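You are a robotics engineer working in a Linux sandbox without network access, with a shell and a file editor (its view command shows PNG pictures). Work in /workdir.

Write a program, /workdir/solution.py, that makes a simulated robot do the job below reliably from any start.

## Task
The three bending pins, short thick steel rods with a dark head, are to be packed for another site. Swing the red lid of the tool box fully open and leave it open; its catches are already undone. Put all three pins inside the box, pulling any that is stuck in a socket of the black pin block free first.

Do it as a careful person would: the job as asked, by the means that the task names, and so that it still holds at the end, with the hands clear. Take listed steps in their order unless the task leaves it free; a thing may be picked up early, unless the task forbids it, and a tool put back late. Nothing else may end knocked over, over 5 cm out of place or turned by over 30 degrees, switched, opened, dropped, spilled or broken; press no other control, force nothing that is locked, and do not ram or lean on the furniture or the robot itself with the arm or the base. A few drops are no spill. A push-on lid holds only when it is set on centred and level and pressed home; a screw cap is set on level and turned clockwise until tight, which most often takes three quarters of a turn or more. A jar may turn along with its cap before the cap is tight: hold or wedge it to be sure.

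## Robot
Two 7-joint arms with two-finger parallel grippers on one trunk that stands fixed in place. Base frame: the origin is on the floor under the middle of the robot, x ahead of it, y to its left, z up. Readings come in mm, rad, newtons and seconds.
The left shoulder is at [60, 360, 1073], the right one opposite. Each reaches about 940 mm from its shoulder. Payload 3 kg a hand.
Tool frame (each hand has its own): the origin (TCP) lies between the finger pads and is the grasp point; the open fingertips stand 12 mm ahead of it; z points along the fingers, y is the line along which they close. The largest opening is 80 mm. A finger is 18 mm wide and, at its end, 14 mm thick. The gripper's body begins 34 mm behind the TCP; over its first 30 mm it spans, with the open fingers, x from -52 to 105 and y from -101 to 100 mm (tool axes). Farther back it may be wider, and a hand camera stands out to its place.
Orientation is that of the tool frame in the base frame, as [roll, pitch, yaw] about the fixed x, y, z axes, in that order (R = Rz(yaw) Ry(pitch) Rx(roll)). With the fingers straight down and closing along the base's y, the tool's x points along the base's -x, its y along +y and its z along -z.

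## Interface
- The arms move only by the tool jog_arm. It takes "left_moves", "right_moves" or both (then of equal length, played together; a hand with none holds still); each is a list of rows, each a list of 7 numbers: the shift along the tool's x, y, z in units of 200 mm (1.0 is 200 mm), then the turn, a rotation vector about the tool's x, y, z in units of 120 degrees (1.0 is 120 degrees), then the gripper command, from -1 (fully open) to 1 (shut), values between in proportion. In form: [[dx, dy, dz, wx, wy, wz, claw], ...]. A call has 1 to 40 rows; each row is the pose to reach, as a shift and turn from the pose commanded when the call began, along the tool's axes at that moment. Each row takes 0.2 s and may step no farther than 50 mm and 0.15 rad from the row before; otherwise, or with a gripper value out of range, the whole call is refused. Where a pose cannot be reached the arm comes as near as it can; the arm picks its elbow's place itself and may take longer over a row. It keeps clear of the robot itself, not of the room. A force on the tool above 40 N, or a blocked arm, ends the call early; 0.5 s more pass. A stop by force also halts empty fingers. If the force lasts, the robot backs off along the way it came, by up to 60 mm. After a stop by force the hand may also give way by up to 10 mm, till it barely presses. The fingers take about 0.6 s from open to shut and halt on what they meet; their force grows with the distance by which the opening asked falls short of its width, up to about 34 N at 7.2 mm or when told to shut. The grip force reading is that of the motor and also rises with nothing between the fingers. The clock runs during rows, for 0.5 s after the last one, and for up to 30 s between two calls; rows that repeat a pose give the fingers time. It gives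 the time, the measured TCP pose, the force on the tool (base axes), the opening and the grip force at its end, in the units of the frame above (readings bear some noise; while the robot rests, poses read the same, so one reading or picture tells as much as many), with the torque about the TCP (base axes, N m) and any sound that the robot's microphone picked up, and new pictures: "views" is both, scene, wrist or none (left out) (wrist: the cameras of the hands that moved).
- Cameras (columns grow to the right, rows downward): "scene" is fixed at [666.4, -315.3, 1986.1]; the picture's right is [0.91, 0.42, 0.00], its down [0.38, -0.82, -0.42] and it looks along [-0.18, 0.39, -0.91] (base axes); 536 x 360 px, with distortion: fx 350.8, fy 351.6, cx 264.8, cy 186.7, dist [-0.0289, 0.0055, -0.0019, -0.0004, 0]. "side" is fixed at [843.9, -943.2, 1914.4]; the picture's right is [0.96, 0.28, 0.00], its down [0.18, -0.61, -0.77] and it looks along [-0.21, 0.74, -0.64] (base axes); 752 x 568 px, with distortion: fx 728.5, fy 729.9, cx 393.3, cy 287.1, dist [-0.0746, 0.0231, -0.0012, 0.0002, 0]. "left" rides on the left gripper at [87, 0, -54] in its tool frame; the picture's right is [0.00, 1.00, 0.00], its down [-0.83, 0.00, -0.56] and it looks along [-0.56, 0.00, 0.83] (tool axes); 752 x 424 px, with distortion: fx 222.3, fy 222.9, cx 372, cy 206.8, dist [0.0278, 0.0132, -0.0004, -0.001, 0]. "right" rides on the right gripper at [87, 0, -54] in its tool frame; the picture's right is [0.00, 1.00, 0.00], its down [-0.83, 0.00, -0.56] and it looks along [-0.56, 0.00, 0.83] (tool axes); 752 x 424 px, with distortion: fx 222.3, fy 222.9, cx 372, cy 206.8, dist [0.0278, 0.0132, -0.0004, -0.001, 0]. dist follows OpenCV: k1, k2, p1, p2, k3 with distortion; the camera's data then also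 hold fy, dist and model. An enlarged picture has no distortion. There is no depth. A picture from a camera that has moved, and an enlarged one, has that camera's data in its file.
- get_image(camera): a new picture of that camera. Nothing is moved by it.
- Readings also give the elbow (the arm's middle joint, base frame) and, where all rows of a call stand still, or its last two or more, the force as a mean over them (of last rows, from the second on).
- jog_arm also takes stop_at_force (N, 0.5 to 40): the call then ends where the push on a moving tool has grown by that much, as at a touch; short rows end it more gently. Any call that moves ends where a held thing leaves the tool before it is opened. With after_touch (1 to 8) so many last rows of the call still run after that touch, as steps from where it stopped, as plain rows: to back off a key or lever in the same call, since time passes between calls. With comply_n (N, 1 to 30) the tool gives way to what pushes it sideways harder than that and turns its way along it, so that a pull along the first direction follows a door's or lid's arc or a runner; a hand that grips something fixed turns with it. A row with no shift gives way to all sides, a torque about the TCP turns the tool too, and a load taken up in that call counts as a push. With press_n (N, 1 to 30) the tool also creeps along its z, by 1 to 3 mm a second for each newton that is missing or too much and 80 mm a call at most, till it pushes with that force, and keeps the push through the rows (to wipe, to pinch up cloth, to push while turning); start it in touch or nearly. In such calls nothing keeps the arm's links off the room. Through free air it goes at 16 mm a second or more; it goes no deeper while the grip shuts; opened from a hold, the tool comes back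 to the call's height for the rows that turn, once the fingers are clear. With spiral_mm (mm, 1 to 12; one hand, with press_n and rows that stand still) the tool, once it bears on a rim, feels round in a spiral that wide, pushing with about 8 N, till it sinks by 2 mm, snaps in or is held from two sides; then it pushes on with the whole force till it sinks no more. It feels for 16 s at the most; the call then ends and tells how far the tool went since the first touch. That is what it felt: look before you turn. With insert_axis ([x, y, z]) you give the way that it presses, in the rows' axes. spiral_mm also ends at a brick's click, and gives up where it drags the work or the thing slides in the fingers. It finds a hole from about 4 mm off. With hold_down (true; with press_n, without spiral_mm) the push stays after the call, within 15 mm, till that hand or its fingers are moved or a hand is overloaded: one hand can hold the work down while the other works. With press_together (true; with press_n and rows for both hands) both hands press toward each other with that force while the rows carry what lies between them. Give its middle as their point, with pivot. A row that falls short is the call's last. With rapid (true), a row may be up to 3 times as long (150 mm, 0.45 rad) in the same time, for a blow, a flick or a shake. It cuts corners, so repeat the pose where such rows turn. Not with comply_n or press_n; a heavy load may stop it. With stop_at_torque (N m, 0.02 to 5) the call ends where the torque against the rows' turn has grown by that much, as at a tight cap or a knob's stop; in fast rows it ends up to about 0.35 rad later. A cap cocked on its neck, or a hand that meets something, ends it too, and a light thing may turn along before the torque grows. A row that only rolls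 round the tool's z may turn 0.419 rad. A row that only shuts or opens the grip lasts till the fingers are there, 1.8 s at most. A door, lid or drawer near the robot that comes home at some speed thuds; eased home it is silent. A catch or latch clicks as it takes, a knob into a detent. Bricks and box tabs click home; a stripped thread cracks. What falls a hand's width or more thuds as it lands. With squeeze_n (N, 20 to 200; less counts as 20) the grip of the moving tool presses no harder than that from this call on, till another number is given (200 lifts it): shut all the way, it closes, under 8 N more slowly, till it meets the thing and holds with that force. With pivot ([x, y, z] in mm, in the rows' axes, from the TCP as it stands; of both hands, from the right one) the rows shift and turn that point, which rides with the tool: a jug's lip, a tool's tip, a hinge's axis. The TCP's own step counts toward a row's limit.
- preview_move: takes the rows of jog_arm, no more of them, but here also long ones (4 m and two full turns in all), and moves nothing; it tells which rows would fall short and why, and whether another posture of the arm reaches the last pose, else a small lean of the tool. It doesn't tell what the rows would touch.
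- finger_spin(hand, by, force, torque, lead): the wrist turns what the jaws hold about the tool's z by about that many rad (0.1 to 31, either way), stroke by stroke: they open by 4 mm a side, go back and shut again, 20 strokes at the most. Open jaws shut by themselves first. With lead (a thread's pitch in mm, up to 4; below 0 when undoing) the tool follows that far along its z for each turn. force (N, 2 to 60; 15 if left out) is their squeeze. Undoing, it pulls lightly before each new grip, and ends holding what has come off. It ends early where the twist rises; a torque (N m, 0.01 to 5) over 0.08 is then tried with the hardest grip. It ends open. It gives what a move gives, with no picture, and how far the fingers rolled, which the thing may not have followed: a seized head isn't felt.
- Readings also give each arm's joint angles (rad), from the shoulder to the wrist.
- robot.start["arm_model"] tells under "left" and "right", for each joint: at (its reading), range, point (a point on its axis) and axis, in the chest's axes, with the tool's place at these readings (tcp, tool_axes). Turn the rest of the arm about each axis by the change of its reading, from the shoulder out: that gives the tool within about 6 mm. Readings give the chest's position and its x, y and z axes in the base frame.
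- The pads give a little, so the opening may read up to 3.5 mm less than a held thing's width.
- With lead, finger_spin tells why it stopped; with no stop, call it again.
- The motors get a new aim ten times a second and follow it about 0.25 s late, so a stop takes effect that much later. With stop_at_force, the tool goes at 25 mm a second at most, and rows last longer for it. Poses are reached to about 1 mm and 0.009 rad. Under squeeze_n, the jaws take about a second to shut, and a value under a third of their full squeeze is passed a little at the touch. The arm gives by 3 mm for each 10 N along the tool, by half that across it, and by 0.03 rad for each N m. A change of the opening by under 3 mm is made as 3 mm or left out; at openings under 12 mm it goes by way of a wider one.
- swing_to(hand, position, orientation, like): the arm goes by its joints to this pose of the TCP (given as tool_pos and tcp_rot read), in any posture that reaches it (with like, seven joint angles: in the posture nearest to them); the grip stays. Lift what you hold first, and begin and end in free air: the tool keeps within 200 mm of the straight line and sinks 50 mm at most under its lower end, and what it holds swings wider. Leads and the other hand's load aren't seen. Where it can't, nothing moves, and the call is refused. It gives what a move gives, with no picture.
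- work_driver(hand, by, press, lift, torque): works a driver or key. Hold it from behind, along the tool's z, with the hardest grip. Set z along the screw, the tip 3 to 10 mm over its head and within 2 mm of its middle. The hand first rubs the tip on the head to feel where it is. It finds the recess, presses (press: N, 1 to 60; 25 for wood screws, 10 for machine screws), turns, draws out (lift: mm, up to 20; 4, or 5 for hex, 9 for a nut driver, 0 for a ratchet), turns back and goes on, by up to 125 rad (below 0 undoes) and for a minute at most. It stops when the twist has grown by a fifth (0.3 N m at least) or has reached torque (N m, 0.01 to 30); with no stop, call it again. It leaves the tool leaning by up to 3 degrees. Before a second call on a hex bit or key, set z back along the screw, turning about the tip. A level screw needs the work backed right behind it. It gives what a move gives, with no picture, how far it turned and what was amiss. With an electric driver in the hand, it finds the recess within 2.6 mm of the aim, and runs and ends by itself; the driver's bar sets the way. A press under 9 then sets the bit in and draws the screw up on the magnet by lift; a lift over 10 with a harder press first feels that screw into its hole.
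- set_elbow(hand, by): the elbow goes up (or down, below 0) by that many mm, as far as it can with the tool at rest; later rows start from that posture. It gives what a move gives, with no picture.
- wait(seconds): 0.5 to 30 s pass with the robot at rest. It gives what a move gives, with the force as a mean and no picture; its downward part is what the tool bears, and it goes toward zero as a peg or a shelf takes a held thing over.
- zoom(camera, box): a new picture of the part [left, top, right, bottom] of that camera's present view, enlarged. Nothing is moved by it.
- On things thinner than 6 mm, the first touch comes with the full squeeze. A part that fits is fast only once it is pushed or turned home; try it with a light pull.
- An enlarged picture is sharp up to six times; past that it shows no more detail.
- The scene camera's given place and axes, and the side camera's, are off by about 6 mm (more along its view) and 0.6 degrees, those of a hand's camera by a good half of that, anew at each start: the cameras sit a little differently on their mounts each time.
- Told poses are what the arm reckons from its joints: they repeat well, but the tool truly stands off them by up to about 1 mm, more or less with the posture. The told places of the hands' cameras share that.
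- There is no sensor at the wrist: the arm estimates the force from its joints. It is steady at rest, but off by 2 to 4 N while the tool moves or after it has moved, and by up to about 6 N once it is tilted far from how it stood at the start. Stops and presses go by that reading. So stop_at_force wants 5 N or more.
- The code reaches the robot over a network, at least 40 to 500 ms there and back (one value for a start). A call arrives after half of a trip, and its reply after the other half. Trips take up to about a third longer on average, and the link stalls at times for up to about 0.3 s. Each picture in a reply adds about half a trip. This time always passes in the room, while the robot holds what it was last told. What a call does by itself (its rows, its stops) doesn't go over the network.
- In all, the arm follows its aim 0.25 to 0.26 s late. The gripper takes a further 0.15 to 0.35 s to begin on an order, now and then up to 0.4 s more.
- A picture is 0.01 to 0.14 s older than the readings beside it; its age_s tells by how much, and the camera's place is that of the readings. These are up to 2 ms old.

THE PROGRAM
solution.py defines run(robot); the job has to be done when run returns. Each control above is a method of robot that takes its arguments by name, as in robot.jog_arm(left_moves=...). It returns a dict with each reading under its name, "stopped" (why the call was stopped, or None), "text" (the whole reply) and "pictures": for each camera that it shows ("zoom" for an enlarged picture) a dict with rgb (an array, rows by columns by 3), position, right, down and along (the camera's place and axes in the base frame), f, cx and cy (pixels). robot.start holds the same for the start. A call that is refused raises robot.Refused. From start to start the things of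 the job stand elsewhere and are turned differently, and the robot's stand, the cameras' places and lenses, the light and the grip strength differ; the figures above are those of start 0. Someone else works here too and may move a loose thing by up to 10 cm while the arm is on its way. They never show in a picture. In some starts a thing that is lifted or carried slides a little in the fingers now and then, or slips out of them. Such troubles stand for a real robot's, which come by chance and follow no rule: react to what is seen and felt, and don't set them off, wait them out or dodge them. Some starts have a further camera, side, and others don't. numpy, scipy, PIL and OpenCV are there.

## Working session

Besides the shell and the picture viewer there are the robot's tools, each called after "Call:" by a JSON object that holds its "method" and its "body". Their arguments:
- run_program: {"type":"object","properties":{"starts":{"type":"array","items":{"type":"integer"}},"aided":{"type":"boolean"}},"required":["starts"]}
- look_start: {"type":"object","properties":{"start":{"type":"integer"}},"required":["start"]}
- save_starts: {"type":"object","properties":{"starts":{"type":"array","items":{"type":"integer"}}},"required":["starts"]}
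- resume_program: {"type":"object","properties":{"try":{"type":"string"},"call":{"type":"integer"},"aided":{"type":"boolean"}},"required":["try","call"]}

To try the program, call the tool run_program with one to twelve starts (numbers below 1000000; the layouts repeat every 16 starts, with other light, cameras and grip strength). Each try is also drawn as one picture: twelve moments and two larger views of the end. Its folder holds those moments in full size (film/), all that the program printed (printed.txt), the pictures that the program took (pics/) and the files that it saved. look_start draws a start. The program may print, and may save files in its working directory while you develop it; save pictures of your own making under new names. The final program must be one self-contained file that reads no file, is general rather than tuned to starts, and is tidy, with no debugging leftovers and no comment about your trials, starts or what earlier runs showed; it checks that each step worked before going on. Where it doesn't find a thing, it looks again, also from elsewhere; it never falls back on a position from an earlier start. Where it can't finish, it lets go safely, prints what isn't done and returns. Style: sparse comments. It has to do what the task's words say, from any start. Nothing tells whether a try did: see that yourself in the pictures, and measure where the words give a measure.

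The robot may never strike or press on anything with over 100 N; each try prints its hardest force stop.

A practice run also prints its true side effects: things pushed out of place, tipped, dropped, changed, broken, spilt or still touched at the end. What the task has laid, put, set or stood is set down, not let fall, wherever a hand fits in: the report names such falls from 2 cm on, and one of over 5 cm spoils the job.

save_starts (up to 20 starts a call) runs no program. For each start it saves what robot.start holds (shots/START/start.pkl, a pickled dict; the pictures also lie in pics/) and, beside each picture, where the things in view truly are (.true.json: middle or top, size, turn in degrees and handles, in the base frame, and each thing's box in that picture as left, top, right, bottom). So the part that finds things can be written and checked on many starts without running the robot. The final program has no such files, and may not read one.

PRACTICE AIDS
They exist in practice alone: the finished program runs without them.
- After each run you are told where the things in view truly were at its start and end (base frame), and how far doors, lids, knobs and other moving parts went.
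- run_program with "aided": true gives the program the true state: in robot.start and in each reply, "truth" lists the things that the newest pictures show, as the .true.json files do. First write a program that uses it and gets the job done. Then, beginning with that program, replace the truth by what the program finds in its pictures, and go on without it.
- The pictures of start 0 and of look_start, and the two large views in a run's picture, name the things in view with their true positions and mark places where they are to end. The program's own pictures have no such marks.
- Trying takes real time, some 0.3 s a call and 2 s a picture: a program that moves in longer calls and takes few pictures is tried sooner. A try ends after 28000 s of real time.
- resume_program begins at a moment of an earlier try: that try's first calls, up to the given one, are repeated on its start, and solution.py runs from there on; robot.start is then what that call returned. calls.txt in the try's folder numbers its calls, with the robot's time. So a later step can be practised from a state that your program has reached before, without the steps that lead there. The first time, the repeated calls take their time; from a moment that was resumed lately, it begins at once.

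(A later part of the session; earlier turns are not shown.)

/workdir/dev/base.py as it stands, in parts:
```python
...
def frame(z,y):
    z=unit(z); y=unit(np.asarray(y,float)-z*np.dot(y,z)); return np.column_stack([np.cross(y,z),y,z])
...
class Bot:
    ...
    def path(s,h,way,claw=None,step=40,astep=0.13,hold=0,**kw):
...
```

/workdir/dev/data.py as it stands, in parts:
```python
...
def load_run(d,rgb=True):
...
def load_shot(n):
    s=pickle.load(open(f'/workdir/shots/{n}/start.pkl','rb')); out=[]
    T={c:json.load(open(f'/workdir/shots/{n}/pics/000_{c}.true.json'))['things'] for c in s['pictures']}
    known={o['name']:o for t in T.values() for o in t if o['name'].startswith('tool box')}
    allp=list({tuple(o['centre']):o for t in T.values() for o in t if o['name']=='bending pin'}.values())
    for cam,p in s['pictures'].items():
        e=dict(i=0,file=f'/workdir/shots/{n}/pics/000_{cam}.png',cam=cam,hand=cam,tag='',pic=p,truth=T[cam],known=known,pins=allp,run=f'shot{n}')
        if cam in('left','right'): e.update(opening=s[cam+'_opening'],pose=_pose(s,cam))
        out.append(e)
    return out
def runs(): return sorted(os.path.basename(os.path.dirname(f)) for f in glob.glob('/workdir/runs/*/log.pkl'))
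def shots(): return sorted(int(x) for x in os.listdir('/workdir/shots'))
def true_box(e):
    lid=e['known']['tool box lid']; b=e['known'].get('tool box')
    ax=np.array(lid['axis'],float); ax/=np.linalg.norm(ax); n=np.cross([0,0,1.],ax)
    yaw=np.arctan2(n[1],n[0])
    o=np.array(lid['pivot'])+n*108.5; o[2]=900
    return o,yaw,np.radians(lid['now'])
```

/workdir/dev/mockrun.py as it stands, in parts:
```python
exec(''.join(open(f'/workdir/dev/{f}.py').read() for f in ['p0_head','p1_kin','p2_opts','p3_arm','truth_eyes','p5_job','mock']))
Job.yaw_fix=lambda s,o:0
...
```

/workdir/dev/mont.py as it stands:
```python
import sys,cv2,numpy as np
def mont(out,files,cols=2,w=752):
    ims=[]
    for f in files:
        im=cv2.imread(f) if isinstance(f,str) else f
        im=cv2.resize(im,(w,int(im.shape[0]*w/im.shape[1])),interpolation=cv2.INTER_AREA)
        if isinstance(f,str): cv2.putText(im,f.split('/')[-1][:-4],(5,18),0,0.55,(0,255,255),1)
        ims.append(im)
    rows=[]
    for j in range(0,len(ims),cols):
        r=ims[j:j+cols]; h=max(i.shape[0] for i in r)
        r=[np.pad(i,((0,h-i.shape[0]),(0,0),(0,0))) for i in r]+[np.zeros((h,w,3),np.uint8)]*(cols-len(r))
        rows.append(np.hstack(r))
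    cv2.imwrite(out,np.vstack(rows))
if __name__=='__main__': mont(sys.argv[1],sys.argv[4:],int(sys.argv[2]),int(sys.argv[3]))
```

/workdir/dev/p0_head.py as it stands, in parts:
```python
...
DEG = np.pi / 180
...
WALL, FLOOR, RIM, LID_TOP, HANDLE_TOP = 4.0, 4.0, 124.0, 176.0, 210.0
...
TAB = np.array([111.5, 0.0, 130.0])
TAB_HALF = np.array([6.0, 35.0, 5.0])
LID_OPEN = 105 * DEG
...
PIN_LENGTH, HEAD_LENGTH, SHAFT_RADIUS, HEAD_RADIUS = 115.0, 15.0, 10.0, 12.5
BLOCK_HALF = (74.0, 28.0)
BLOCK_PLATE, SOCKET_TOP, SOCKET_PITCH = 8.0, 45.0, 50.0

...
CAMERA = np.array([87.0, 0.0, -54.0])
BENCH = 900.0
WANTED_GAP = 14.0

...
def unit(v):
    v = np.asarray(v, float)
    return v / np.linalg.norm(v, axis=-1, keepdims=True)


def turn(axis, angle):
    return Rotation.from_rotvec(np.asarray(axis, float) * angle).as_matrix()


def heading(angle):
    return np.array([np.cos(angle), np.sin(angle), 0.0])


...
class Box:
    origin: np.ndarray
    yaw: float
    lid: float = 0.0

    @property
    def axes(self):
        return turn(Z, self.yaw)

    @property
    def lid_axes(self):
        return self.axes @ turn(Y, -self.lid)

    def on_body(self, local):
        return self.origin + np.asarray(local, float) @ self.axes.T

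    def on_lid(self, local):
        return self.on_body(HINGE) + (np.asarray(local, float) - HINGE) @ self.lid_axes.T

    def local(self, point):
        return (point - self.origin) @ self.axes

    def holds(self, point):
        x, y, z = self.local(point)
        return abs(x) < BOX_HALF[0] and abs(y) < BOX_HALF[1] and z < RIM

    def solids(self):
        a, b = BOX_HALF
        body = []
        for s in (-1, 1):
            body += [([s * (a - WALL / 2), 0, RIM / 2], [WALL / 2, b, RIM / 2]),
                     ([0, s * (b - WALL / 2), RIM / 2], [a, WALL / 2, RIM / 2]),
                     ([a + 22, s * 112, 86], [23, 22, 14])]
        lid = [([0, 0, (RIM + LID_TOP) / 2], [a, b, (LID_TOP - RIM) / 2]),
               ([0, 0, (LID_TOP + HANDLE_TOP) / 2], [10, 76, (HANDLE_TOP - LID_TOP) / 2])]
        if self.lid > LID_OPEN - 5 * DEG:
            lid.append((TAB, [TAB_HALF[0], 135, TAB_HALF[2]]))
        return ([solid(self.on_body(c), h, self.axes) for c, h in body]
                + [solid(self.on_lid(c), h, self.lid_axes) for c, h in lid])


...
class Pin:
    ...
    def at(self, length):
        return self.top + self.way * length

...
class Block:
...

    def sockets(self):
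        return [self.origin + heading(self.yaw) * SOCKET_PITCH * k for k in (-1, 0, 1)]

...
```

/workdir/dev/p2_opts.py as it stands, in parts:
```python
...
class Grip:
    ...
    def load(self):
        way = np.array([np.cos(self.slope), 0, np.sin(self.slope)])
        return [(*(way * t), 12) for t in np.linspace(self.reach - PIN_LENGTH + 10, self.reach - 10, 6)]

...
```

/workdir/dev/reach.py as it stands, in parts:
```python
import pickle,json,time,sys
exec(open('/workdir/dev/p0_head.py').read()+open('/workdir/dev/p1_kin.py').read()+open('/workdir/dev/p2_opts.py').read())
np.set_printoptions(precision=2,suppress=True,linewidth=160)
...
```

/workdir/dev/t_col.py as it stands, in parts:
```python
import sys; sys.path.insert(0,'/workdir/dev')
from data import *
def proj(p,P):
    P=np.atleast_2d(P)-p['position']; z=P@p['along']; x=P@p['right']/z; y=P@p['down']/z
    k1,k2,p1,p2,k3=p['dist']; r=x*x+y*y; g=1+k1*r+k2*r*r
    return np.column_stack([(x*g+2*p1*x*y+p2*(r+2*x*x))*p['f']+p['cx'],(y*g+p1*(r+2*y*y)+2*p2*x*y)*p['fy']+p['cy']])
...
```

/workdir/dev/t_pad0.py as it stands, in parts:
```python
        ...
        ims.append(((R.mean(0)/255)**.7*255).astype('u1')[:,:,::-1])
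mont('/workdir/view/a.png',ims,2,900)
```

```bash
cd /workdir; cat > dev/p4a_view.py <<'EOF'
def ramp(values, zero, one):
    return np.clip((values - zero) / (one - zero), 0, 1)


def tints(rgb):
    """Red over green and green over blue as log ratios, and the brightness."""
    rgb = rgb.astype(np.float32)
    logs = np.log(cv2.GaussianBlur(rgb, (0, 0), 0.6) + 4)
    return logs[..., 0] - logs[..., 1], logs[..., 1] - logs[..., 2], rgb.max(2)


def wood_colour(rgb):
    colours = np.stack(tints(rgb), -1).reshape(-1, 3)
    red, warm, value = colours.T
    wooden = (red > 0) & (red < 0.28) & (warm > 0.13) & (warm < 0.38) & (value > 70)
    return np.median(colours[wooden], axis=0) if wooden.mean() > 0.01 else np.array([0.12, 0.22, 165])


def first_hit(origin, points, solids):
    """Where the lines of sight enter a solid, as a share of the way to the points."""
    first = np.full(points.shape[:-1], np.inf)
    for centre, axes, half in solids:
        start, way = (origin - centre) @ axes, (points - origin) @ axes + 1e-9
        a, b = (-half - start) / way, (half - start) / way
        near, far = np.minimum(a, b).max(-1), np.maximum(a, b).min(-1)
        first = np.where((near < far) & (far > 0), np.minimum(first, near), first)
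    return first


class View:
    """A picture with its camera, and how red, dark and wooden each pixel looks."""

    def __init__(self, picture, wood, shift=(0, 0, 0), opening=None):
        self.axes = np.column_stack([picture[name] for name in ("right", "down", "along")])
        self.place = np.array(picture["position"]) + self.axes @ shift
        self.focal = np.array([picture["f"], picture.get("fy", picture["f"])])
        self.centre = np.array([picture["cx"], picture["cy"]])
        self.dist = np.array(picture.get("dist", np.zeros(5)), float)
        self.opening = opening
        red, warm, value = tints(picture["rgb"])
        red, warm, value = red - wood[0], warm - wood[1], value / wood[2]
        wooden = ramp(warm, -0.15, -0.04) * ramp(warm, 0.3, 0.2) * ramp(red, 0.4, 0.25) * ramp(value, 0.25, 0.45)
        self.maps = {"red": ramp(red, 0.2, 0.75) * ramp(warm - 0.3 * red, 0.1, -0.05),
                     "dark": ramp(value, 0.75, 0.3), "wood": wooden, "not wood": 1 - wooden,
                     "light": np.log(value + 0.05)}

    def project(self, points):
        """Pixels of the points, and which of them are in the picture and clear of the fingers."""
        local = (points - self.place) @ self.axes
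        x, y = np.clip(np.moveaxis(local[..., :2] / np.maximum(local[..., 2:], 1), -1, 0), -3, 3)
        k1, k2, p1, p2, k3 = self.dist
        r = x * x + y * y
        gain = 1 + r * (k1 + r * (k2 + r * k3))
        pixels = self.centre + self.focal * np.stack([x * gain + 2 * p1 * x * y + p2 * (r + 2 * x * x),
                                                      y * gain + 2 * p2 * x * y + p1 * (r + 2 * y * y)], -1)
        size = np.array(self.maps["red"].shape[::-1])
        seen = (local[..., 2] > 20) & (r < 4) & (pixels > 1).all(-1) & (pixels < size - 2).all(-1)
        if self.opening is not None:
            beside = np.abs(x) * 93 - self.opening / 2
            seen &= (y < 0.27) | (y < 0.78) & ((beside < -6) | (beside > 85 * y - 4))
        return pixels, seen

    def sample(self, name, points):
        pixels, seen = self.project(points)
        values = ndimage.map_coordinates(self.maps[name], np.moveaxis(pixels[..., ::-1], -1, 0),
                                         order=1, mode="nearest")
        return values, seen

    def on_level(self, pixels, height):
        lens = np.array([[self.focal[0], 0, self.centre[0]], [0, self.focal[1], self.centre[1]], [0, 0, 1]])
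        flat = cv2.undistortPoints(np.asarray(pixels, float).reshape(-1, 1, 2), lens, self.dist)[:, 0]
        rays = flat @ self.axes[:, :2].T + self.axes[:, 2]
        return self.place + rays * ((height - self.place[2]) / np.minimum(rays[:, 2], -0.05))[:, None]

    def along(self, corners, inside, spacing):
        """Points along a line of corners, with the normals that point away from inside as seen here."""
        edges = np.diff(corners, axis=0)
        ends = np.concatenate([[0], np.cumsum(np.linalg.norm(edges, axis=1))])
        marks = np.arange(spacing / 2, ends[-1], spacing)
        k = np.searchsorted(ends, marks) - 1
        points = corners[k] + unit(edges[k]) * (marks - ends[k])[:, None]
        normals = unit(np.cross(edges[k], points - self.place) + 1e-9)
        return points, normals * np.sign(((points - inside) * normals).sum(1, keepdims=True))

    def outline(self, cloud, spacing):
        """The rim of a convex part, as seen here."""
        middle = cloud.mean(0)
        toward = unit(middle - self.place)
        side = unit(np.cross(toward, [0.6, 0.8, 0.01]))
        local = (cloud - self.place) @ np.column_stack([side, np.cross(toward, side), toward])
        flat = 1000 * local[:, :2] / np.maximum(local[:, 2:], 5)
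        hull = cv2.convexHull(flat.astype(np.float32), returnPoints=False).ravel()
        return self.along(cloud[np.append(hull, hull[0])], middle, spacing)

    def contrasts(self, name, points, normals, reach, screens=()):
        """How strongly a look ends at 41 offsets along each normal, within twice reach; and which are seen."""
        offsets = np.linspace(-2.8, 2.8, 57)[:, None] * reach
        values, seen = self.sample(name, points[:, None] + normals[:, None] * offsets)
        blur = max(2.5, 7 / reach)
        fall = ndimage.gaussian_filter1d(values, blur, order=1, mode="nearest") * blur * -2.5
        seen = ndimage.minimum_filter1d(seen, 9) & (first_hit(self.place, points, screens) > 1)[:, None]
        return (np.clip(fall, 0, 1) * seen)[:, 8:-8], seen[:, 28]


def best_motion(contrasts, levers, reach):
    """The motion within reach that brings most points onto edges; levers tell how it moves each one."""
    steps = np.linspace(-1, 1, 7)
    grid = np.stack(np.meshgrid(*[steps] * levers.shape[1]), -1).reshape(-1, levers.shape[1])
    index = np.clip(grid @ levers.T * 10 + 20.5, 0, 40).astype(int)
    score = contrasts[np.arange(len(levers)), index].mean(1) * (1 - 0.004 * (grid ** 2).sum(1))
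    return grid[np.argmax(score + 1e-9 * -np.abs(grid).sum(1))] * reach


def fit(views, thing, reach, shifts=(X, Y), turns=(Z,), screens=()):
    """Moves a thing till its outline lies on the pictures' edges; gives it and the share that does."""
    share = 0.0
    while reach > 0.9:
        rows = [(*view.contrasts(name, points, normals, reach, screens), points, normals)
                for view in views for name, (points, normals) in thing.edges(view)]
        contrasts, seen, points, normals = (np.concatenate(column) for column in zip(*rows))
        if seen.sum() < 8:
            return thing, 0.0
        contrasts, points, normals = contrasts[seen], points[seen], normals[seen]
        radius = np.linalg.norm(points - thing.middle, axis=1).max()
        moves = np.array([[*way, 0, 0, 0] for way in shifts] + [[0, 0, 0, *axis / radius] for axis in turns])
        levers = np.hstack([normals, np.cross(points - thing.middle, normals)]) @ moves.T
        motion = best_motion(contrasts, levers, reach) @ moves
        thing = thing.moved(motion[:3], motion[3:])
        if reach > 3 or not share:
            share = float((contrasts[:, 14:27].max(1) > 0.25).mean())
        reach /= 1.9
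    return thing, share


@dataclass
class Pads:
    """The edges of the dark pads against the pale fingers, which show where a hand's camera really sits."""
    middle: np.ndarray
    frame: np.ndarray
    opening: float

    def moved(self, shift, _):
        return replace(self, middle=self.middle + shift)

    def edges(self, view):
        for side in (-1, 1):
            corners = self.middle + (PAD_EDGE + Y * self.opening / 2) * [1, side, 1] @ self.frame.T
            yield "dark", view.along(corners, corners.mean(0), 1.0)


EOF
cat > dev/t_pad1.py <<'EOF'
import sys; sys.path.insert(0,'/workdir/dev')
from data import *
from mont import mont
exec(open('/workdir/dev/p0_head.py').read()+open('/workdir/dev/p4a_view.py').read())
E=[e for n in shots() for e in load_shot(n) if e['cam'] in('left','right')]
V=[View(e['pic'],wood_colour(e['pic']['rgb'])) for e in E]
def edge(par):
    xh,z0,z1,y0,y1,y2=par
    return np.array([(xh,y0-5,z1),(xh,y0,z1),(xh,y1,z0),(-xh,y2,z0),(-xh,y2-5,z0)])
par=np.array([8,-6.5,10,8,7.5,7.5])
def cal(e,v):
    p,share=fit([v],Pads(*e['pose'],e['opening']),7,(X,Y,Z),())
    return p,share
for it in range(4):
    PAD_EDGE=edge(par); R=[cal(e,v) for e,v in zip(E,V)]
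    S=np.array([(e['pose'][0]-p.middle)@e['pose'][1] for e,(p,s) in zip(E,R)])
    print(par,'mean',S.mean(0),'sd',S.std(0),'max',abs(S).max(0),'share',np.percentile([s for p,s in R],[0,5,50]))
    m=S.mean(0); P=[replace(p,middle=p.middle+p.frame@(m*[1,0,1])) for p,s in R]
    def cost(q):
        global PAD_EDGE
        PAD_EDGE=edge(q); t=[]
        for p,v in list(zip(P,V))[::3]:
            for nm,(a,b) in p.edges(v): t.append(v.contrasts(nm,a,b,2.)[0][:,20].mean())
        return -np.mean(t)
    par=optimize.minimize(cost,par,method='Powell',options=dict(xtol=.05,ftol=1e-3,maxfev=250),bounds=[(p-2.5,p+2.5) for p in par]).x
PAD_EDGE=edge(par); print(PAD_EDGE)
ims=[]
for e,v in list(zip(E,V))[:16]:
    p,s=cal(e,v); im=cv2.resize(e['pic']['rgb'][255:355,230:520,::-1],None,fx=3,fy=3,interpolation=cv2.INTER_CUBIC)
    for nm,(a,b) in p.edges(v):
        for u in (v.project(a)[0]-[230,255]+.5)*3-.5: cv2.circle(im,tuple(np.round(u).astype(int)),1,(0,0,255),-1)
    ims.append(im)
mont('/workdir/view/a.png',ims[:8],2,870)
EOF
time python3 dev/t_pad1.py
```

```text
[ 8.  -6.5 10.   8.   7.5  7.5] mean [-2.99  0.09 -0.15] sd [3.03 2.35 3.53] max [10.37  7.92  9.15] share [0.57 0.88 1.  ]
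[10.45 -4.38  8.58  8.03  8.78  9.41] mean [ 0.    0.17 -0.05] sd [3.12 2.29 3.94] max [10.68  5.32 13.3 ] share [0.28 0.94 1.  ]
[ 9.46 -4.55  9.4   8.83  9.08  8.96] mean [-0.1   0.09  0.09] sd [3.15 2.41 3.74] max [10.68  8.23 11.02] share [0.55 0.95 1.  ]
[ 9.5  -4.6   9.37  8.91  9.09  9.  ] mean [-0.02  0.1  -0.  ] sd [3.16 2.41 3.74] max [10.68  8.23 11.02] share [0.55 0.95 1.  ]
[[ 9.5   3.93  9.35]
 [ 9.5   8.93  9.35]
 [ 9.5   9.1  -4.59]
 [-9.5   9.01 -4.59]
 [-9.5   4.01 -4.59]]
real	0m32.154s
user	0m30.437s
sys	0m1.690s
```

View /workdir/view/a.png

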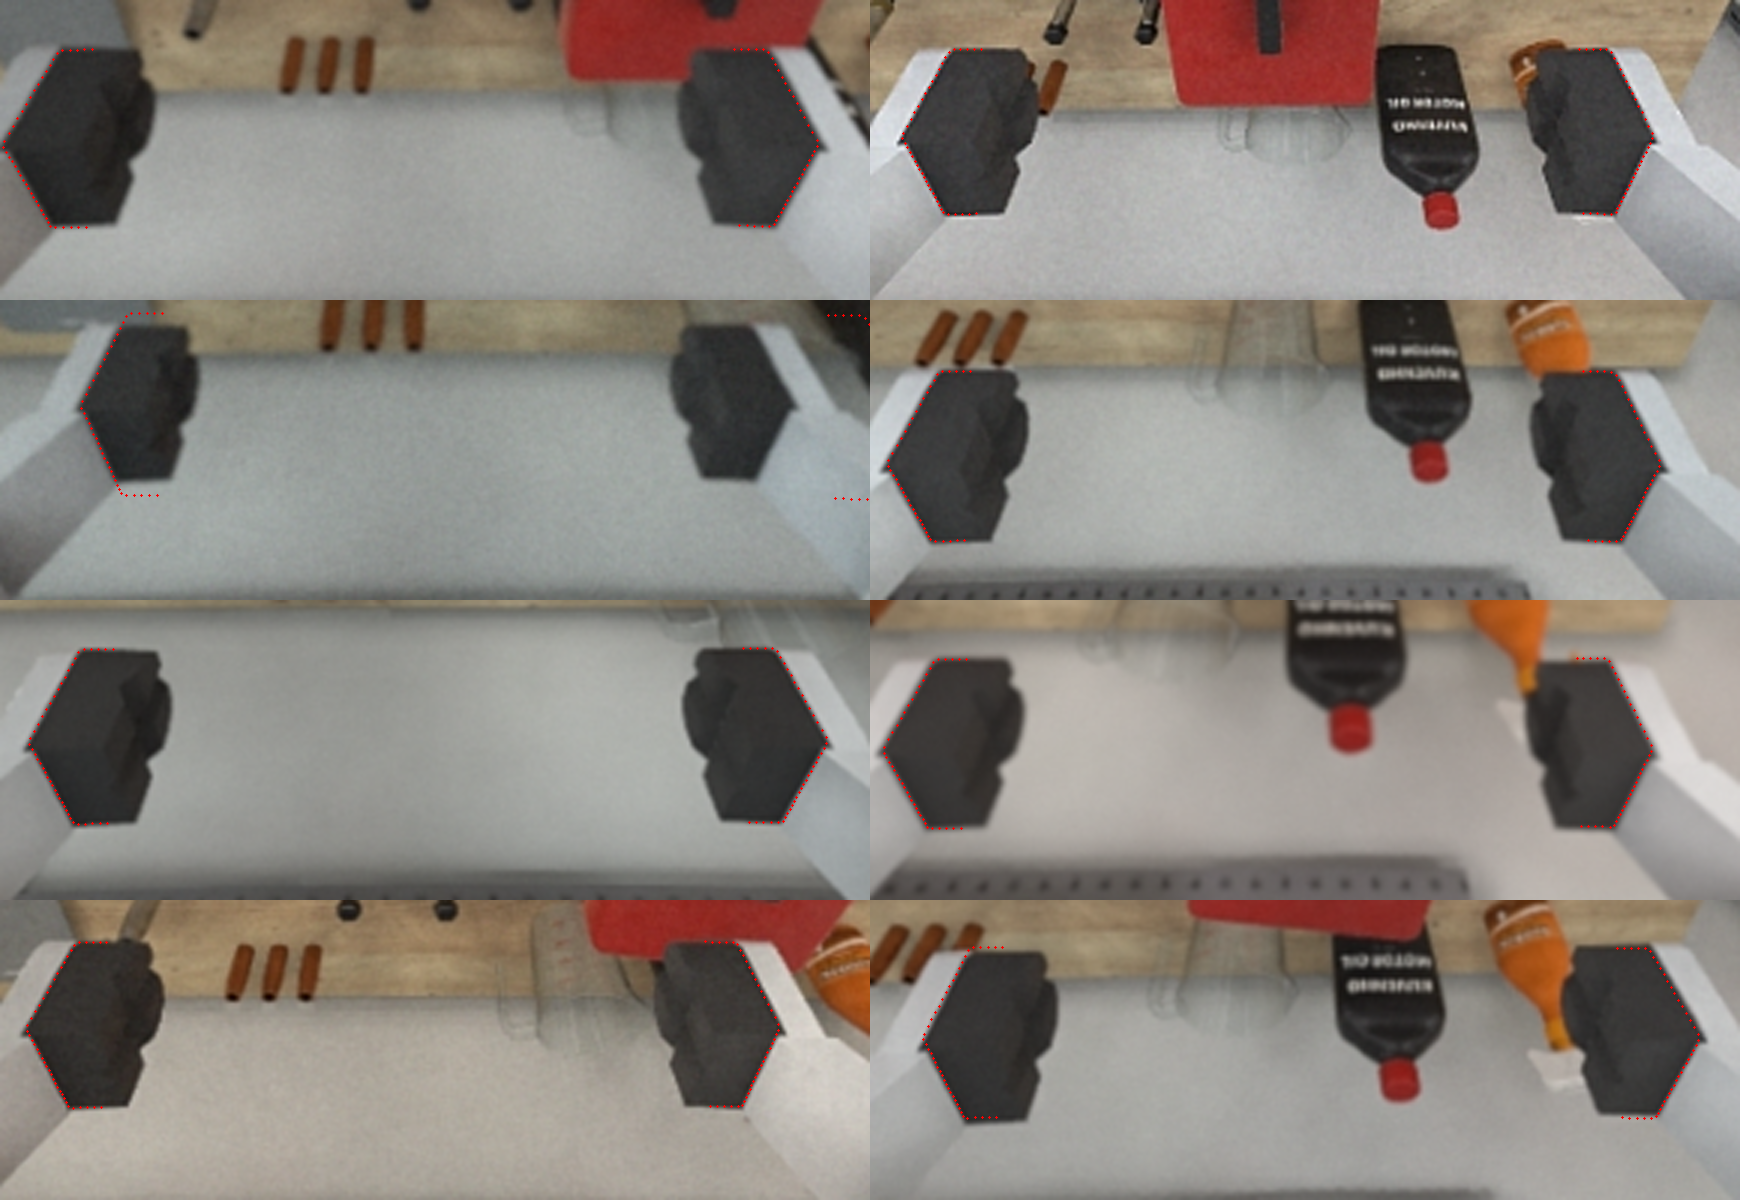

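```bash
cd /workdir; cat > dev/t_off.py <<'EOF'
import sys; sys.path.insert(0,'/workdir/dev')
from data import *
for r in runs()[2:3]:
    for h in('left','right'):
        for e in load_run(r,False):
            if e['cam']==h:
                p,R=e['pose']; c=e['pic']
                print(h[0],e['i'],e['tag'][-22:],R.T@(np.array(c['position'])-p),(R.T@np.array(c['along'])*1000).round(0),(R.T@np.array(c['right'])*1000).round(0),c.get('age_s'))
EOF
python3 dev/t_off.py; python3 -c "
import pickle
L=pickle.load(open('/workdir/runs/006_start22/log.pkl','rb'))['log']
r=[l for l in L if l[0]=='get_image'][0][3]; print(r.keys()); print(r['text'][:300])"
```

```text
l 0  [ 85.6   -1.01 -54.3 ] [-562.    1.  827.] [   2. 1000.   -0.] 0.123
l 4 /look_at_box/look/view [ 86.05   0.85 -54.57] [-562.    2.  828.] [   4. 1000.   -0.] 0.122
l 20 do/open_lid/view [ 87.23  -1.02 -53.77] [-563.    1.  827.] [   1. 1000.   -0.] 0.126
l 22 do/open_lid/view [ 87.57  -1.36 -54.04] [-563.   -0.  826.] [   1. 1000.    1.] 0.131
l 35 /look_at_box/look/view [ 86.29   1.02 -54.63] [-561.    2.  827.] [   2. 1000.   -1.] 0.123
l 64 do/move_pin/pick/view [ 87.4    1.24 -54.5 ] [-561.    0.  828.] [  -0. 1000.   -0.] 0.131
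l 66 do/move_pin/pick/view [ 87.71   1.04 -54.53] [-563.    0.  826.] [   0. 1000.   -0.] 0.13
l 77 do/move_pin/lay/view [ 87.22  -1.42 -53.96] [-563.    2.  826.] [   1. 1000.   -1.] 0.122
l 81 do/move_pin/lay/view [ 87.12  -1.38 -54.06] [-563.    2.  827.] [   1. 1000.   -1.] 0.12
l 107 do/move_pin/pick/view [ 85.46   0.73 -54.33] [-564.    3.  826.] [   2. 1000.   -2.] 0.122
l 109 do/move_pin/pick/view [ 85.49   0.03 -54.4 ] [-562.    1.  827.] [   1. 1000.   -0.] 0.121
l 119 do/move_pin/lay/view [ 86.89  -1.2  -53.77] [-560.    1.  829.] [   2. 1000.    1.] 0.114
l 123 do/move_pin/lay/view [ 87.02  -1.39 -54.13] [-563.    1.  826.] [   2. 1000.    1.] 0.132
l 153 do/move_pin/pick/view [ 85.06  -0.61 -53.75] [-562.    1.  827.] [   2. 1000.   -0.] 0.128
l 155 do/move_pin/pick/view [ 85.76  -0.81 -54.35] [-562.    1.  827.] [   2. 1000.   -0.] 0.121
l 166 do/move_pin/lay/view [ 86.98  -1.24 -54.35] [-563.    0.  827.] [   1. 1000.    0.] 0.128
l 170 do/move_pin/lay/view [ 87.36  -1.36 -54.48] [-563.    0.  827.] [   2. 1000.    1.] 0.106
l 174 /look_at_box/look/view [ 86.26   1.09 -54.27] [-562.    1.  827.] [   3. 1000.    0.] 0.125
r 0  [ 86.2   -0.32 -52.4 ] [-561.    1.  828.] [   1. 1000.    0.] 0.133
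r 8 k_over_bench/look/view [ 86.5   -0.25 -52.17] [-561.    1.  828.] [   2. 1000.    0.] 0.123
r 11 k_over_bench/look/view [ 86.81  -0.3  -52.25] [-563.   -0.  826.] [  -0. 1000.   -0.] 0.116
r 14 k_over_bench/look/view [ 86.1   -0.52 -52.6 ] [-561.    2.  828.] [   3. 1000.   -1.] 0.136
r 41 do/move_pin/pick/view [ 86.64  -0.46 -51.95] [-563.    1.  827.] [  -1. 1000.   -1.] 0.112
r 43 do/move_pin/pick/view [ 86.79  -0.68 -51.91] [-563.    2.  827.] [   1. 1000.   -1.] 0.11
r 49 do/move_pin/lay/view [ 86.07  -0.02 -51.95] [-563.    0.  827.] [   0. 1000.   -0.] 0.127
r 53 do/move_pin/lay/view [ 87.2    0.26 -52.03] [-563.    0.  826.] [  -0. 1000.   -0.] 0.13
r 87 do/move_pin/pick/view [ 87.2   -0.33 -52.13] [-564.    1.  826.] [   2. 1000.    0.] 0.135
r 89 do/move_pin/pick/view [ 87.01  -0.63 -52.53] [-564.    1.  826.] [   1. 1000.    0.] 0.127
r 94 do/move_pin/lay/view [ 87.33   0.45 -52.1 ] [-562.   -1.  827.] [  -1. 1000.    1.] 0.118
r 98 do/move_pin/lay/view [ 87.24  -0.26 -51.91] [-563.    2.  826.] [   1. 1000.   -1.] 0.129
r 130 do/move_pin/pick/view [ 87.35  -0.05 -53.01] [-563.   -1.  827.] [  -0. 1000.    1.] 0.135
r 132 do/move_pin/pick/view [ 87.72  -0.13 -53.02] [-563.   -0.  827.] [  -0. 1000.   -0.] 0.121
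r 138 do/move_pin/lay/view [ 86.    -0.39 -52.22] [-561.    2.  828.] [   2. 1000.   -0.] 0.107
r 142 do/move_pin/lay/view [ 86.3   -0.4  -52.07] [-562.    1.  827.] [   2. 1000.   -0.] 0.13
dict_keys(['stopped', 'text', 'taken', 'truth', 'pictures'])
taken
```

```bash
cd /workdir; cat > dev/t_off2.py <<'EOF'
import sys; sys.path.insert(0,'/workdir/dev')
from data import *
for r in runs():
    L=pickle.load(open(f'/workdir/runs/{r}/log.pkl','rb'))['log']
    for h in('left','right'):
        A=[];B=[]
        for e in load_run(r,False):
            if e['cam']==h and e['i'] and L[e['i']-1][0]=='swing_to':
                p,R=e['pose']; c=e['pic']; aim=np.array(L[e['i']-1][2]['position'])
                ax=np.column_stack([c['right'],c['down'],c['along']]); tcp=np.array(c['position'])+ax@[0,87*.8269-54*.5623,87*.5623+54*.8269]
                A.append(p-aim); B.append(tcp-aim)
        A=np.array(A);B=np.array(B); print(r,h[0],len(A),'read-aim',A.mean(0),A.std(0),'cam-aim',B.mean(0),B.std(0),'diff',(B-A).mean(0),(B-A).std(0))
EOF
python3 dev/t_off2.py
```

```text
006_start16 l 4 read-aim [-0.43 -0.09 -0.02] [0.65 0.14 0.2 ] cam-aim [-0.05  1.71  0.54] [0.41 0.14 0.2 ] diff [0.39 1.81 0.56] [0.35 0.27 0.36]
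006_start16 r 14 read-aim [-0.11  0.07  0.19] [0.35 0.44 0.36] cam-aim [ 0.06  0.58 -1.5 ] [0.41 0.61 0.32] diff [ 0.16  0.51 -1.7 ] [0.3  0.51 0.35]
006_start19 l 25 read-aim [-0.09 -0.01  0.01] [0.37 0.26 0.25] cam-aim [ 0.72  0.42 -0.06] [0.46 0.43 0.33] diff [ 0.8   0.43 -0.07] [0.37 0.37 0.35]
006_start19 r 28 read-aim [0.03 0.04 0.02] [0.45 0.37 0.43] cam-aim [ 0.49  0.41 -1.29] [0.48 0.41 0.42] diff [ 0.45  0.37 -1.32] [0.28 0.29 0.32]
006_start22 l 10 read-aim [ 0.07 -0.12  0.1 ] [0.23 0.3  0.41] cam-aim [ 1.14 -0.9   0.28] [0.44 0.4  0.31] diff [ 1.07 -0.77  0.18] [0.45 0.36 0.34]
006_start22 r 9 read-aim [0.19 0.01 0.16] [0.22 0.34 0.29] cam-aim [ 0.57 -0.07 -1.57] [0.31 0.37 0.35] diff [ 0.38 -0.08 -1.72] [0.46 0.22 0.33]
006_start28 l 10 read-aim [-0.12 -0.04 -0.05] [0.29 0.31 0.35] cam-aim [ 0.28 -1.19 -0.05] [0.67 0.32 0.34] diff [ 0.41 -1.15 -0.  ] [0.75 0.3  0.22]
006_start28 r 3 read-aim [ 0.18  0.47 -0.18] [0.75 0.54 0.34] cam-aim [ 0.6  0.2 -2. ] [0.91 0.44 0.56] diff [ 0.42 -0.28 -1.81] [0.28 0.13 0.59]
```

```bash
cd /workdir; python3 - <<'EOF'
s=open('dev/p4a_view.py').read()
a=s.index('    def contrasts('); 
s=s[:a]+'''    def contrasts(self, name, points, normals, reach, blur, screens=()):
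        """How strongly a look ends at 41 offsets along each normal, within twice reach; and which are seen."""
        offsets = np.linspace(-2.8, 2.8, 57)[:, None] * reach
        values, seen = self.sample(name, points[:, None] + normals[:, None] * offsets)
        width = 10 * blur / reach
        fall = ndimage.gaussian_filter1d(values, width, order=1, mode="nearest") * width * -2.5
        seen = ndimage.minimum_filter1d(seen, 5) & (first_hit(self.place, points, screens) > 1)[:, None]
        return (np.clip(fall, 0, 1) * seen)[:, 8:-8], seen[:, 28]


def fit(views, thing, reach, shifts=(X, Y), turns=(Z,), screens=()):
    """Moves a thing till its outline lies on the pictures' edges; gives it and the share that does."""
    count = len(shifts) + len(turns)
    steps = {4: 5, 5: 3}.get(count, 8)
    grid = np.stack(np.meshgrid(*[np.linspace(-1, 1, 2 * steps + 1)] * count), -1).reshape(-1, count)
    while True:
        blur = max(0.8 * reach / steps, 0.8)
        rows = [(*view.contrasts(name, points, normals, reach, blur, screens), points, normals)
                for view in views for name, (points, normals) in thing.edges(view)]
        contrasts, seen, points, normals = (np.concatenate(column) for column in zip(*rows))
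        if seen.sum() < 8:
            return thing, 0.0
        contrasts, points, normals = contrasts[seen], points[seen], normals[seen]
        radius = np.linalg.norm(points - thing.middle, axis=1).max()
        moves = np.array([[*way, 0, 0, 0] for way in shifts] + [[0, 0, 0, *axis / radius] for axis in turns])
        levers = np.hstack([normals, np.cross(points - thing.middle, normals)]) @ moves.T
        score = -0.002 * len(points) * (grid ** 2).sum(1)
        for lever, contrast in zip(levers, contrasts):
            score += np.interp(grid @ lever, np.linspace(-2, 2, 41), contrast)
        motion = reach * grid[score.argmax()] @ moves
        thing = thing.moved(motion[:3], motion[3:])
        if reach < 2.1:
            return thing, float((contrasts.max(1) > 0.2).mean())
        reach = max(2, reach * min(0.55, 2.2 / steps))


@dataclass
class Pads:
    """The edges of the dark pads against the pale fingers, which show where a hand's camera really sits."""
    middle: np.ndarray
    frame: np.ndarray
    opening: float

    def moved(self, shift, spin):
        return Pads(self.middle + shift, turn(spin, 1) @ self.frame, self.opening)

    def edges(self, view):
        for side in (-1, 1):
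            corners = self.middle + (PAD_EDGE + Y * self.opening / 2) * [1, side, 1] @ self.frame.T
            yield "dark", view.along(corners, corners.mean(0), 1.0)


class HandCamera:
    """Places a hand's pictures by the tool's pose and by what they show of the pads."""

    def __init__(self, picture):
        self.wood = wood_colour(picture["rgb"])
        self.mounts = []

    def view(self, picture, pose, opening):
        place, frame = pose
        view = View(picture, self.wood)
        pads, share = fit([view], Pads(place, frame, opening), 12, (X, Y, Z), (view.axes[:, 2],))
        if share > 0.8:
            self.mounts.append(np.vstack([view.place - pads.middle, view.axes.T]) @ pads.frame)
        if self.mounts:
            mount = np.median(self.mounts, axis=0) @ frame.T
            view.place, view.axes = place + mount[0], mount[1:].T
        view.opening = opening
        return view


'''
s=s.replace('''shift=(0, 0, 0), opening=None):''','''):''').replace("wood, ):","wood):").replace('''np.array(picture["position"]) + self.axes @ shift''','''np.array(picture["position"], float)''').replace("self.opening = opening\n        red","self.opening = None\n        red")
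open('dev/p4a_view.py','w').write(s)

s=open('dev/p0_head.py').read()
s=s.replace('''BENCH = 900.0
''','''PAD_EDGE = np.array([(9.5, 4, 9.4), (9.5, 9, 9.4), (9.5, 9, -4.6), (-9.5, 9, -4.6), (-9.5, 4, -4.6)])
BENCH = 900.0
''')
s=s.replace('''@dataclass
class Box:''','''def slab(half_x, half_y, radius, height):
    """Points round a level rectangle with rounded corners."""
    return np.array([[(half_x - radius) * a, (half_y - radius) * b, height] + heading(angle) * [a, b, 0] * radius
                     for a in (-1, 1) for b in (-1, 1) for angle in np.linspace(0, np.pi / 2, 4)])


def rod(start, end, radius):
    """Points round the two ends of a cylinder."""
    way = unit(end - start)
    side = unit(np.cross(way, X if abs(way[2]) > 0.8 else Z))
    angles = np.linspace(0, 2 * np.pi, 16, endpoint=False)[:, None]
    ring = radius * (side * np.cos(angles) + np.cross(way, side) * np.sin(angles))
    return np.vstack([start + ring, end + ring])


LID_SHAPE = np.vstack([slab(105, 200, 10, RIM), slab(105, 200, 10, LID_TOP - 6), slab(100, 195, 6, LID_TOP)])
TAB_SHAPE = TAB + np.vstack([slab(*TAB_HALF[:2], 2, z * TAB_HALF[2]) for z in (-1, 1)])


@dataclass
class Box:''')
s=s.replace('''    def holds(self, point):''','''    @property
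    def middle(self):
        return self.origin

    def moved(self, shift, spin):
        return Box(self.origin + shift, self.yaw + spin[2], self.lid)

    def edges(self, view):
        yield "red", view.outline(self.on_lid(LID_SHAPE), 8)
        yield "red", view.outline(self.on_lid(TAB_SHAPE), 2.5)

    def holds(self, point):''')
s=s.replace('''    def solids(self):
        side = unit(np.cross(self.way''','''    def moved(self, shift, spin):
        way = turn(spin, 1) @ self.way
        return Pin(self.middle + shift - way * PIN_LENGTH / 2, way)

    def edges(self, view):
        yield "dark", view.outline(rod(self.top, self.at(HEAD_LENGTH), HEAD_RADIUS), 2)
        if self.upright:
            yield "dark", view.outline(rod(self.at(78), self.at(PIN_LENGTH), SOCKET_RADIUS), 4)
        else:
            yield "not wood", view.outline(rod(self.at(HEAD_LENGTH), self.at(PIN_LENGTH), SHAFT_RADIUS), 3)

    def solids(self):
        side = unit(np.cross(self.way''')
s=s.replace('''    def sockets(self):''','''    @property
    def middle(self):
        return self.origin

    def moved(self, shift, spin):
        return Block(self.origin + shift, self.yaw + spin[2])

    def edges(self, view):
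        plate = np.vstack([slab(*BLOCK_HALF, 1, z) for z in (0, BLOCK_PLATE)])
        yield "dark", view.outline(self.origin + plate @ turn(Z, self.yaw).T, 4)
        for socket in self.sockets():
            yield "dark", view.outline(rod(socket + Z * BLOCK_PLATE, socket + Z * SOCKET_TOP, SOCKET_RADIUS), 4)

    def sockets(self):''')
s=s.replace("BLOCK_PLATE, SOCKET_TOP, SOCKET_PITCH = 8.0, 45.0, 50.0","BLOCK_PLATE, SOCKET_TOP, SOCKET_PITCH, SOCKET_RADIUS = 8.0, 45.0, 50.0, 17.5")
open('dev/p0_head.py','w').write(s)
EOF
cat > dev/common.py <<'EOF'
import sys,time; sys.path.insert(0,'/workdir/dev')
from data import *
from mont import mont
import os
exec(''.join(open(f'/workdir/dev/{f}.py').read() for f in ['p0_head','p4a_view','p4b_find'] if os.path.exists(f'/workdir/dev/{f}.py')))
def views_of(D,pred=lambda e:True):
    cams={}; out=[]
    for e in D:
        if e['cam'] in('left','right'):
            c=cams.setdefault(e['cam'],None) or HandCamera(e['pic']); cams[e['cam']]=c
            if pred(e) or len(c.mounts)<3:
                e['view']=c.view(e['pic'],e['pose'],e['opening']); e['camera']=c
                if pred(e): out.append(e)
    return out
def tbox(e):
    o,yaw,lid=true_box(e); return Box(o,yaw,LID_OPEN if lid>1.5 else 0.)
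def tpins(e):
    return [(np.array(o['centre'],float),o['tilt'],o['yaw']) for o in e.get('pins',e['truth']) if o['name']=='bending pin']
def draw(e,things,scale=2,crop=None):
    im=cv2.resize(e['pic']['rgb'][:,:,::-1],None,fx=scale,fy=scale,interpolation=cv2.INTER_CUBIC); v=e['view']
    for t in things:
        for nm,(a,b) in t.edges(v):
            uv,seen=v.project(a)
            for u in ((uv+.5)*scale-.5)[seen]: cv2.circle(im,tuple(np.round(u).astype(int)),1,(0,255,0),-1)
    if crop is not None:
        u=((v.project(crop[0][None])[0][0]+.5)*scale).astype(int); w,h=crop[1:]
        im=np.pad(im,((h,h),(w,w),(0,0))); u=np.clip(u,0,[752*scale-1,424*scale-1]); im=im[u[1]+h//2:u[1]+h//2+h,u[0]+w//2:u[0]+w//2+w].copy()
    cv2.putText(im,f"{e['run'][-6:]} {e['i']}{e['cam'][0]}",(5,18),0,.55,(0,255,255),1)
    return im
EOF
cat > dev/t_fit1.py <<'EOF'
exec(open('/workdir/dev/common.py').read())
for r in runs():
    t0=time.time(); D=views_of(load_run(r)); print(r,len(D),time.time()-t0)
    for h in('left','right'):
        c=[e for e in D if e['cam']==h][0]['camera']; M=np.array(c.mounts)
        print(h,len(M),sum(e['cam']==h for e in D),np.median(M[:,0],0),M[:,0].std(0),abs(M[:,0]-np.median(M[:,0],0)).max(0),'roll',(M[:,1,0]*100).mean().round(2),(M[:,1,0]*100).std().round(2))
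    for e in D:
        if 'look_at_box' in e['tag'] or e['tag'].endswith('open_lid/view') or e['i']==0:
            if e['i']>110: continue
            b=tbox(e); f,s=fit([e['view']],b.moved(np.array([5,-5,5]),Z*.03),15,(X,Y,Z))
            print('  ',e['i'],e['cam'][0],e['tag'][-22:],'lid' if b.lid else '',b.local(f.origin),'yaw %.2f'%((f.yaw-b.yaw)/DEG),'tab',(f.on_lid(TAB)-b.on_lid(TAB))@b.axes,'%.2f'%s)
EOF
python3 dev/t_fit1.py
```

```text
006_start16 28 2.1540560722351074
left 5 5 [ 94.25  -2.28 -57.61] [4.56 0.23 0.56] [9.41 0.5  0.98] roll 3.23 4.24
right 20 23 [ 91.46   0.34 -55.26] [4.03 0.31 3.25] [13.75  1.08 11.03] roll -0.26 0.57
   0 r   [2.   0.08 5.  ] yaw -0.74 tab [ 1.99 -1.36  5.  ] 0.68
   0 l   [-0.39  2.98 -1.98] yaw -0.24 tab [-0.39  2.51 -1.98] 0.82
   4 l /look_at_box/look/view  [-0.41  0.5   3.32] yaw -0.09 tab [-0.41  0.33  3.32] 0.88
   19 r do/open_lid/view  [-6.07 -0.58 -1.74] yaw -0.10 tab [-6.07 -0.76 -1.74] 0.74
   21 r do/open_lid/view  [  2.8  -10.53   0.9 ] yaw -0.16 tab [  2.8  -10.84   0.9 ] 0.76
   37 l /look_at_box/look/view lid [-1.   -0.41 -1.  ] yaw -0.32 tab [-1.    0.54 -1.  ] 0.76
   57 l /look_at_box/look/view lid [-0.25  0.68 -1.94] yaw -0.35 tab [-0.25  1.72 -1.94] 0.77
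006_start19 66 4.925341367721558
left 33 33 [ 85.41  -0.79 -56.21] [0.72 0.68 0.41] [1.94 2.64 0.98] roll -0.08 1.62
right 33 33 [ 87.71   0.91 -54.59] [0.55 0.63 0.48] [1.76 2.04 1.12] roll -0.86 1.41
   0 r   [-2.02 -2.54  1.82] yaw -0.12 tab [-2.02 -2.78  1.82] 0.64
   0 l   [ 3.27 -6.83 -2.72] yaw 0.49 tab [ 3.27 -5.87 -2.72] 0.82
   5 l /look_at_box/look/view  [ 0.11 -0.31  4.06] yaw 0.27 tab [0.11 0.21 4.06] 0.82
   21 l do/open_lid/view  [-0.09  2.18 26.5 ] yaw 2.23 tab [-0.17  6.52 26.5 ] 0.51
   23 l do/open_lid/view  [-3.28  7.78 31.5 ] yaw 0.47 tab [-3.29  8.68 31.5 ] 0.83
   36 l /look_at_box/look/view lid [-1.31  0.21 -2.68] yaw 0.77 tab [-1.3  -2.09 -2.68] 0.73
   54 l /look_at_box/look/view lid [-1.14  0.26 -2.1 ] yaw 0.89 tab [-1.12 -2.41 -2.1 ] 0.79
   88 l /look_at_box/look/view lid [-1.43  0.94 -3.26] yaw 0.63 tab [-1.42 -0.93 -3.26] 0.76
006_start22 34 2.4282033443450928
left 18 18 [ 86.26  -1.14 -54.05] [0.42 0.59 0.33] [1.4  2.27 0.82] roll -0.61 1.34
right 16 16 [ 81.89   4.35 -49.31] [0.41 0.38 0.36] [1.15 0.98 0.89] roll 0.23 0.72
   0 r   [-2.29  6.07  0.32] yaw -0.40 tab [-2.29  5.3   0.32] 0.66
   0 l   [-1.09  0.82 -0.82] yaw 0.15 tab [-1.09  1.1  -0.82] 0.82
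   4 l /look_at_box/look/view  [0.53 1.31 3.32] yaw 0.75 tab [0.52 2.77 3.32] 0.80
   20 l do/open_lid/view  [-0.24 -3.08 -2.54] yaw 2.22 tab [-0.32  1.25 -2.54] 0.55
   22 l do/open_lid/view  [-3.66 -9.05 31.1 ] yaw 0.59 tab [-3.67 -7.89 31.1 ] 0.71
   35 l /look_at_box/look/view lid [-0.38  1.56 -2.32] yaw 0.73 tab [-0.36 -0.61 -2.32] 0.72
006_start28 22 1.5029842853546143
left 18 18 [ 89.53  -0.43 -56.96] [0.54 0.22 0.48] [1.09 0.58 1.08] roll -0.13 0.41
right 4 4 [ 81.89  -0.25 -52.09] [0.14 0.11 0.18] [0.31 0.15 0.28] roll 0.04 0.11
   0 r   [-1.71  3.6   5.52] yaw 0.30 tab [-1.72  4.18  5.52] 0.75
   0 l   [0.65 2.14 1.08] yaw 0.22 tab [0.65 2.57 1.08] 0.75
   4 l /look_at_box/look/view  [0.29 2.08 3.32] yaw 0.03 tab [0.29 2.13 3.32] 0.86
   21 l do/open_lid/view  [-5.74 -7.34 31.1 ] yaw 0.14 tab [-5.74 -7.07 31.1 ] 0.54
   23 l do/open_lid/view  [-8.33  7.72 27.3 ] yaw 0.22 tab [-8.33  8.15 27.3 ] 0.54
   36 l /look_at_box/look/view lid [ 0.52  2.89 -3.08] yaw 0.15 tab [ 0.52  2.44 -3.08] 0.77
   97 l /look_at_box/look/view lid [-0.81  2.84 -2.68] yaw 0.20 tab [-0.81  2.25 -2.68] 0.82
```

```bash
cd /workdir; cat > dev/t_fit2.py <<'EOF'
exec(open('/workdir/dev/common.py').read())
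ims=[]
for r in runs():
    D=views_of(load_run(r))
    e=[e for e in D if e['tag'].endswith('open_lid/view')][1]
    ims.append(draw(e,[tbox(e)],1.25))
    if r.endswith('16'):
        for e in [e for e in D if e['cam']=='left'][:2]+[e for e in D if e['cam']=='right'][:2]:
            v=View(e['pic'],e['camera'].wood); p,s=fit([v],Pads(*e['pose'],e['opening']),12,(X,Y,Z),(v.axes[:,2],)); print(s,(p.middle-e['pose'][0])@e['pose'][1])
            ims.append(draw(dict(e,view=v),[p],3,(p.middle,940,300)))
ims=[ims[0]]+ims[5:]+ims[1:5]
mont('/workdir/view/a.png',ims,2,940)
EOF
python3 dev/t_fit2.py
```

```text
1.0 [-8.26  3.45  3.46]
0.9186046511627907 [-8.7   2.96  3.24]
1.0 [-4.8   0.46  2.86]
1.0 [-4.8   0.45  2.87]
```

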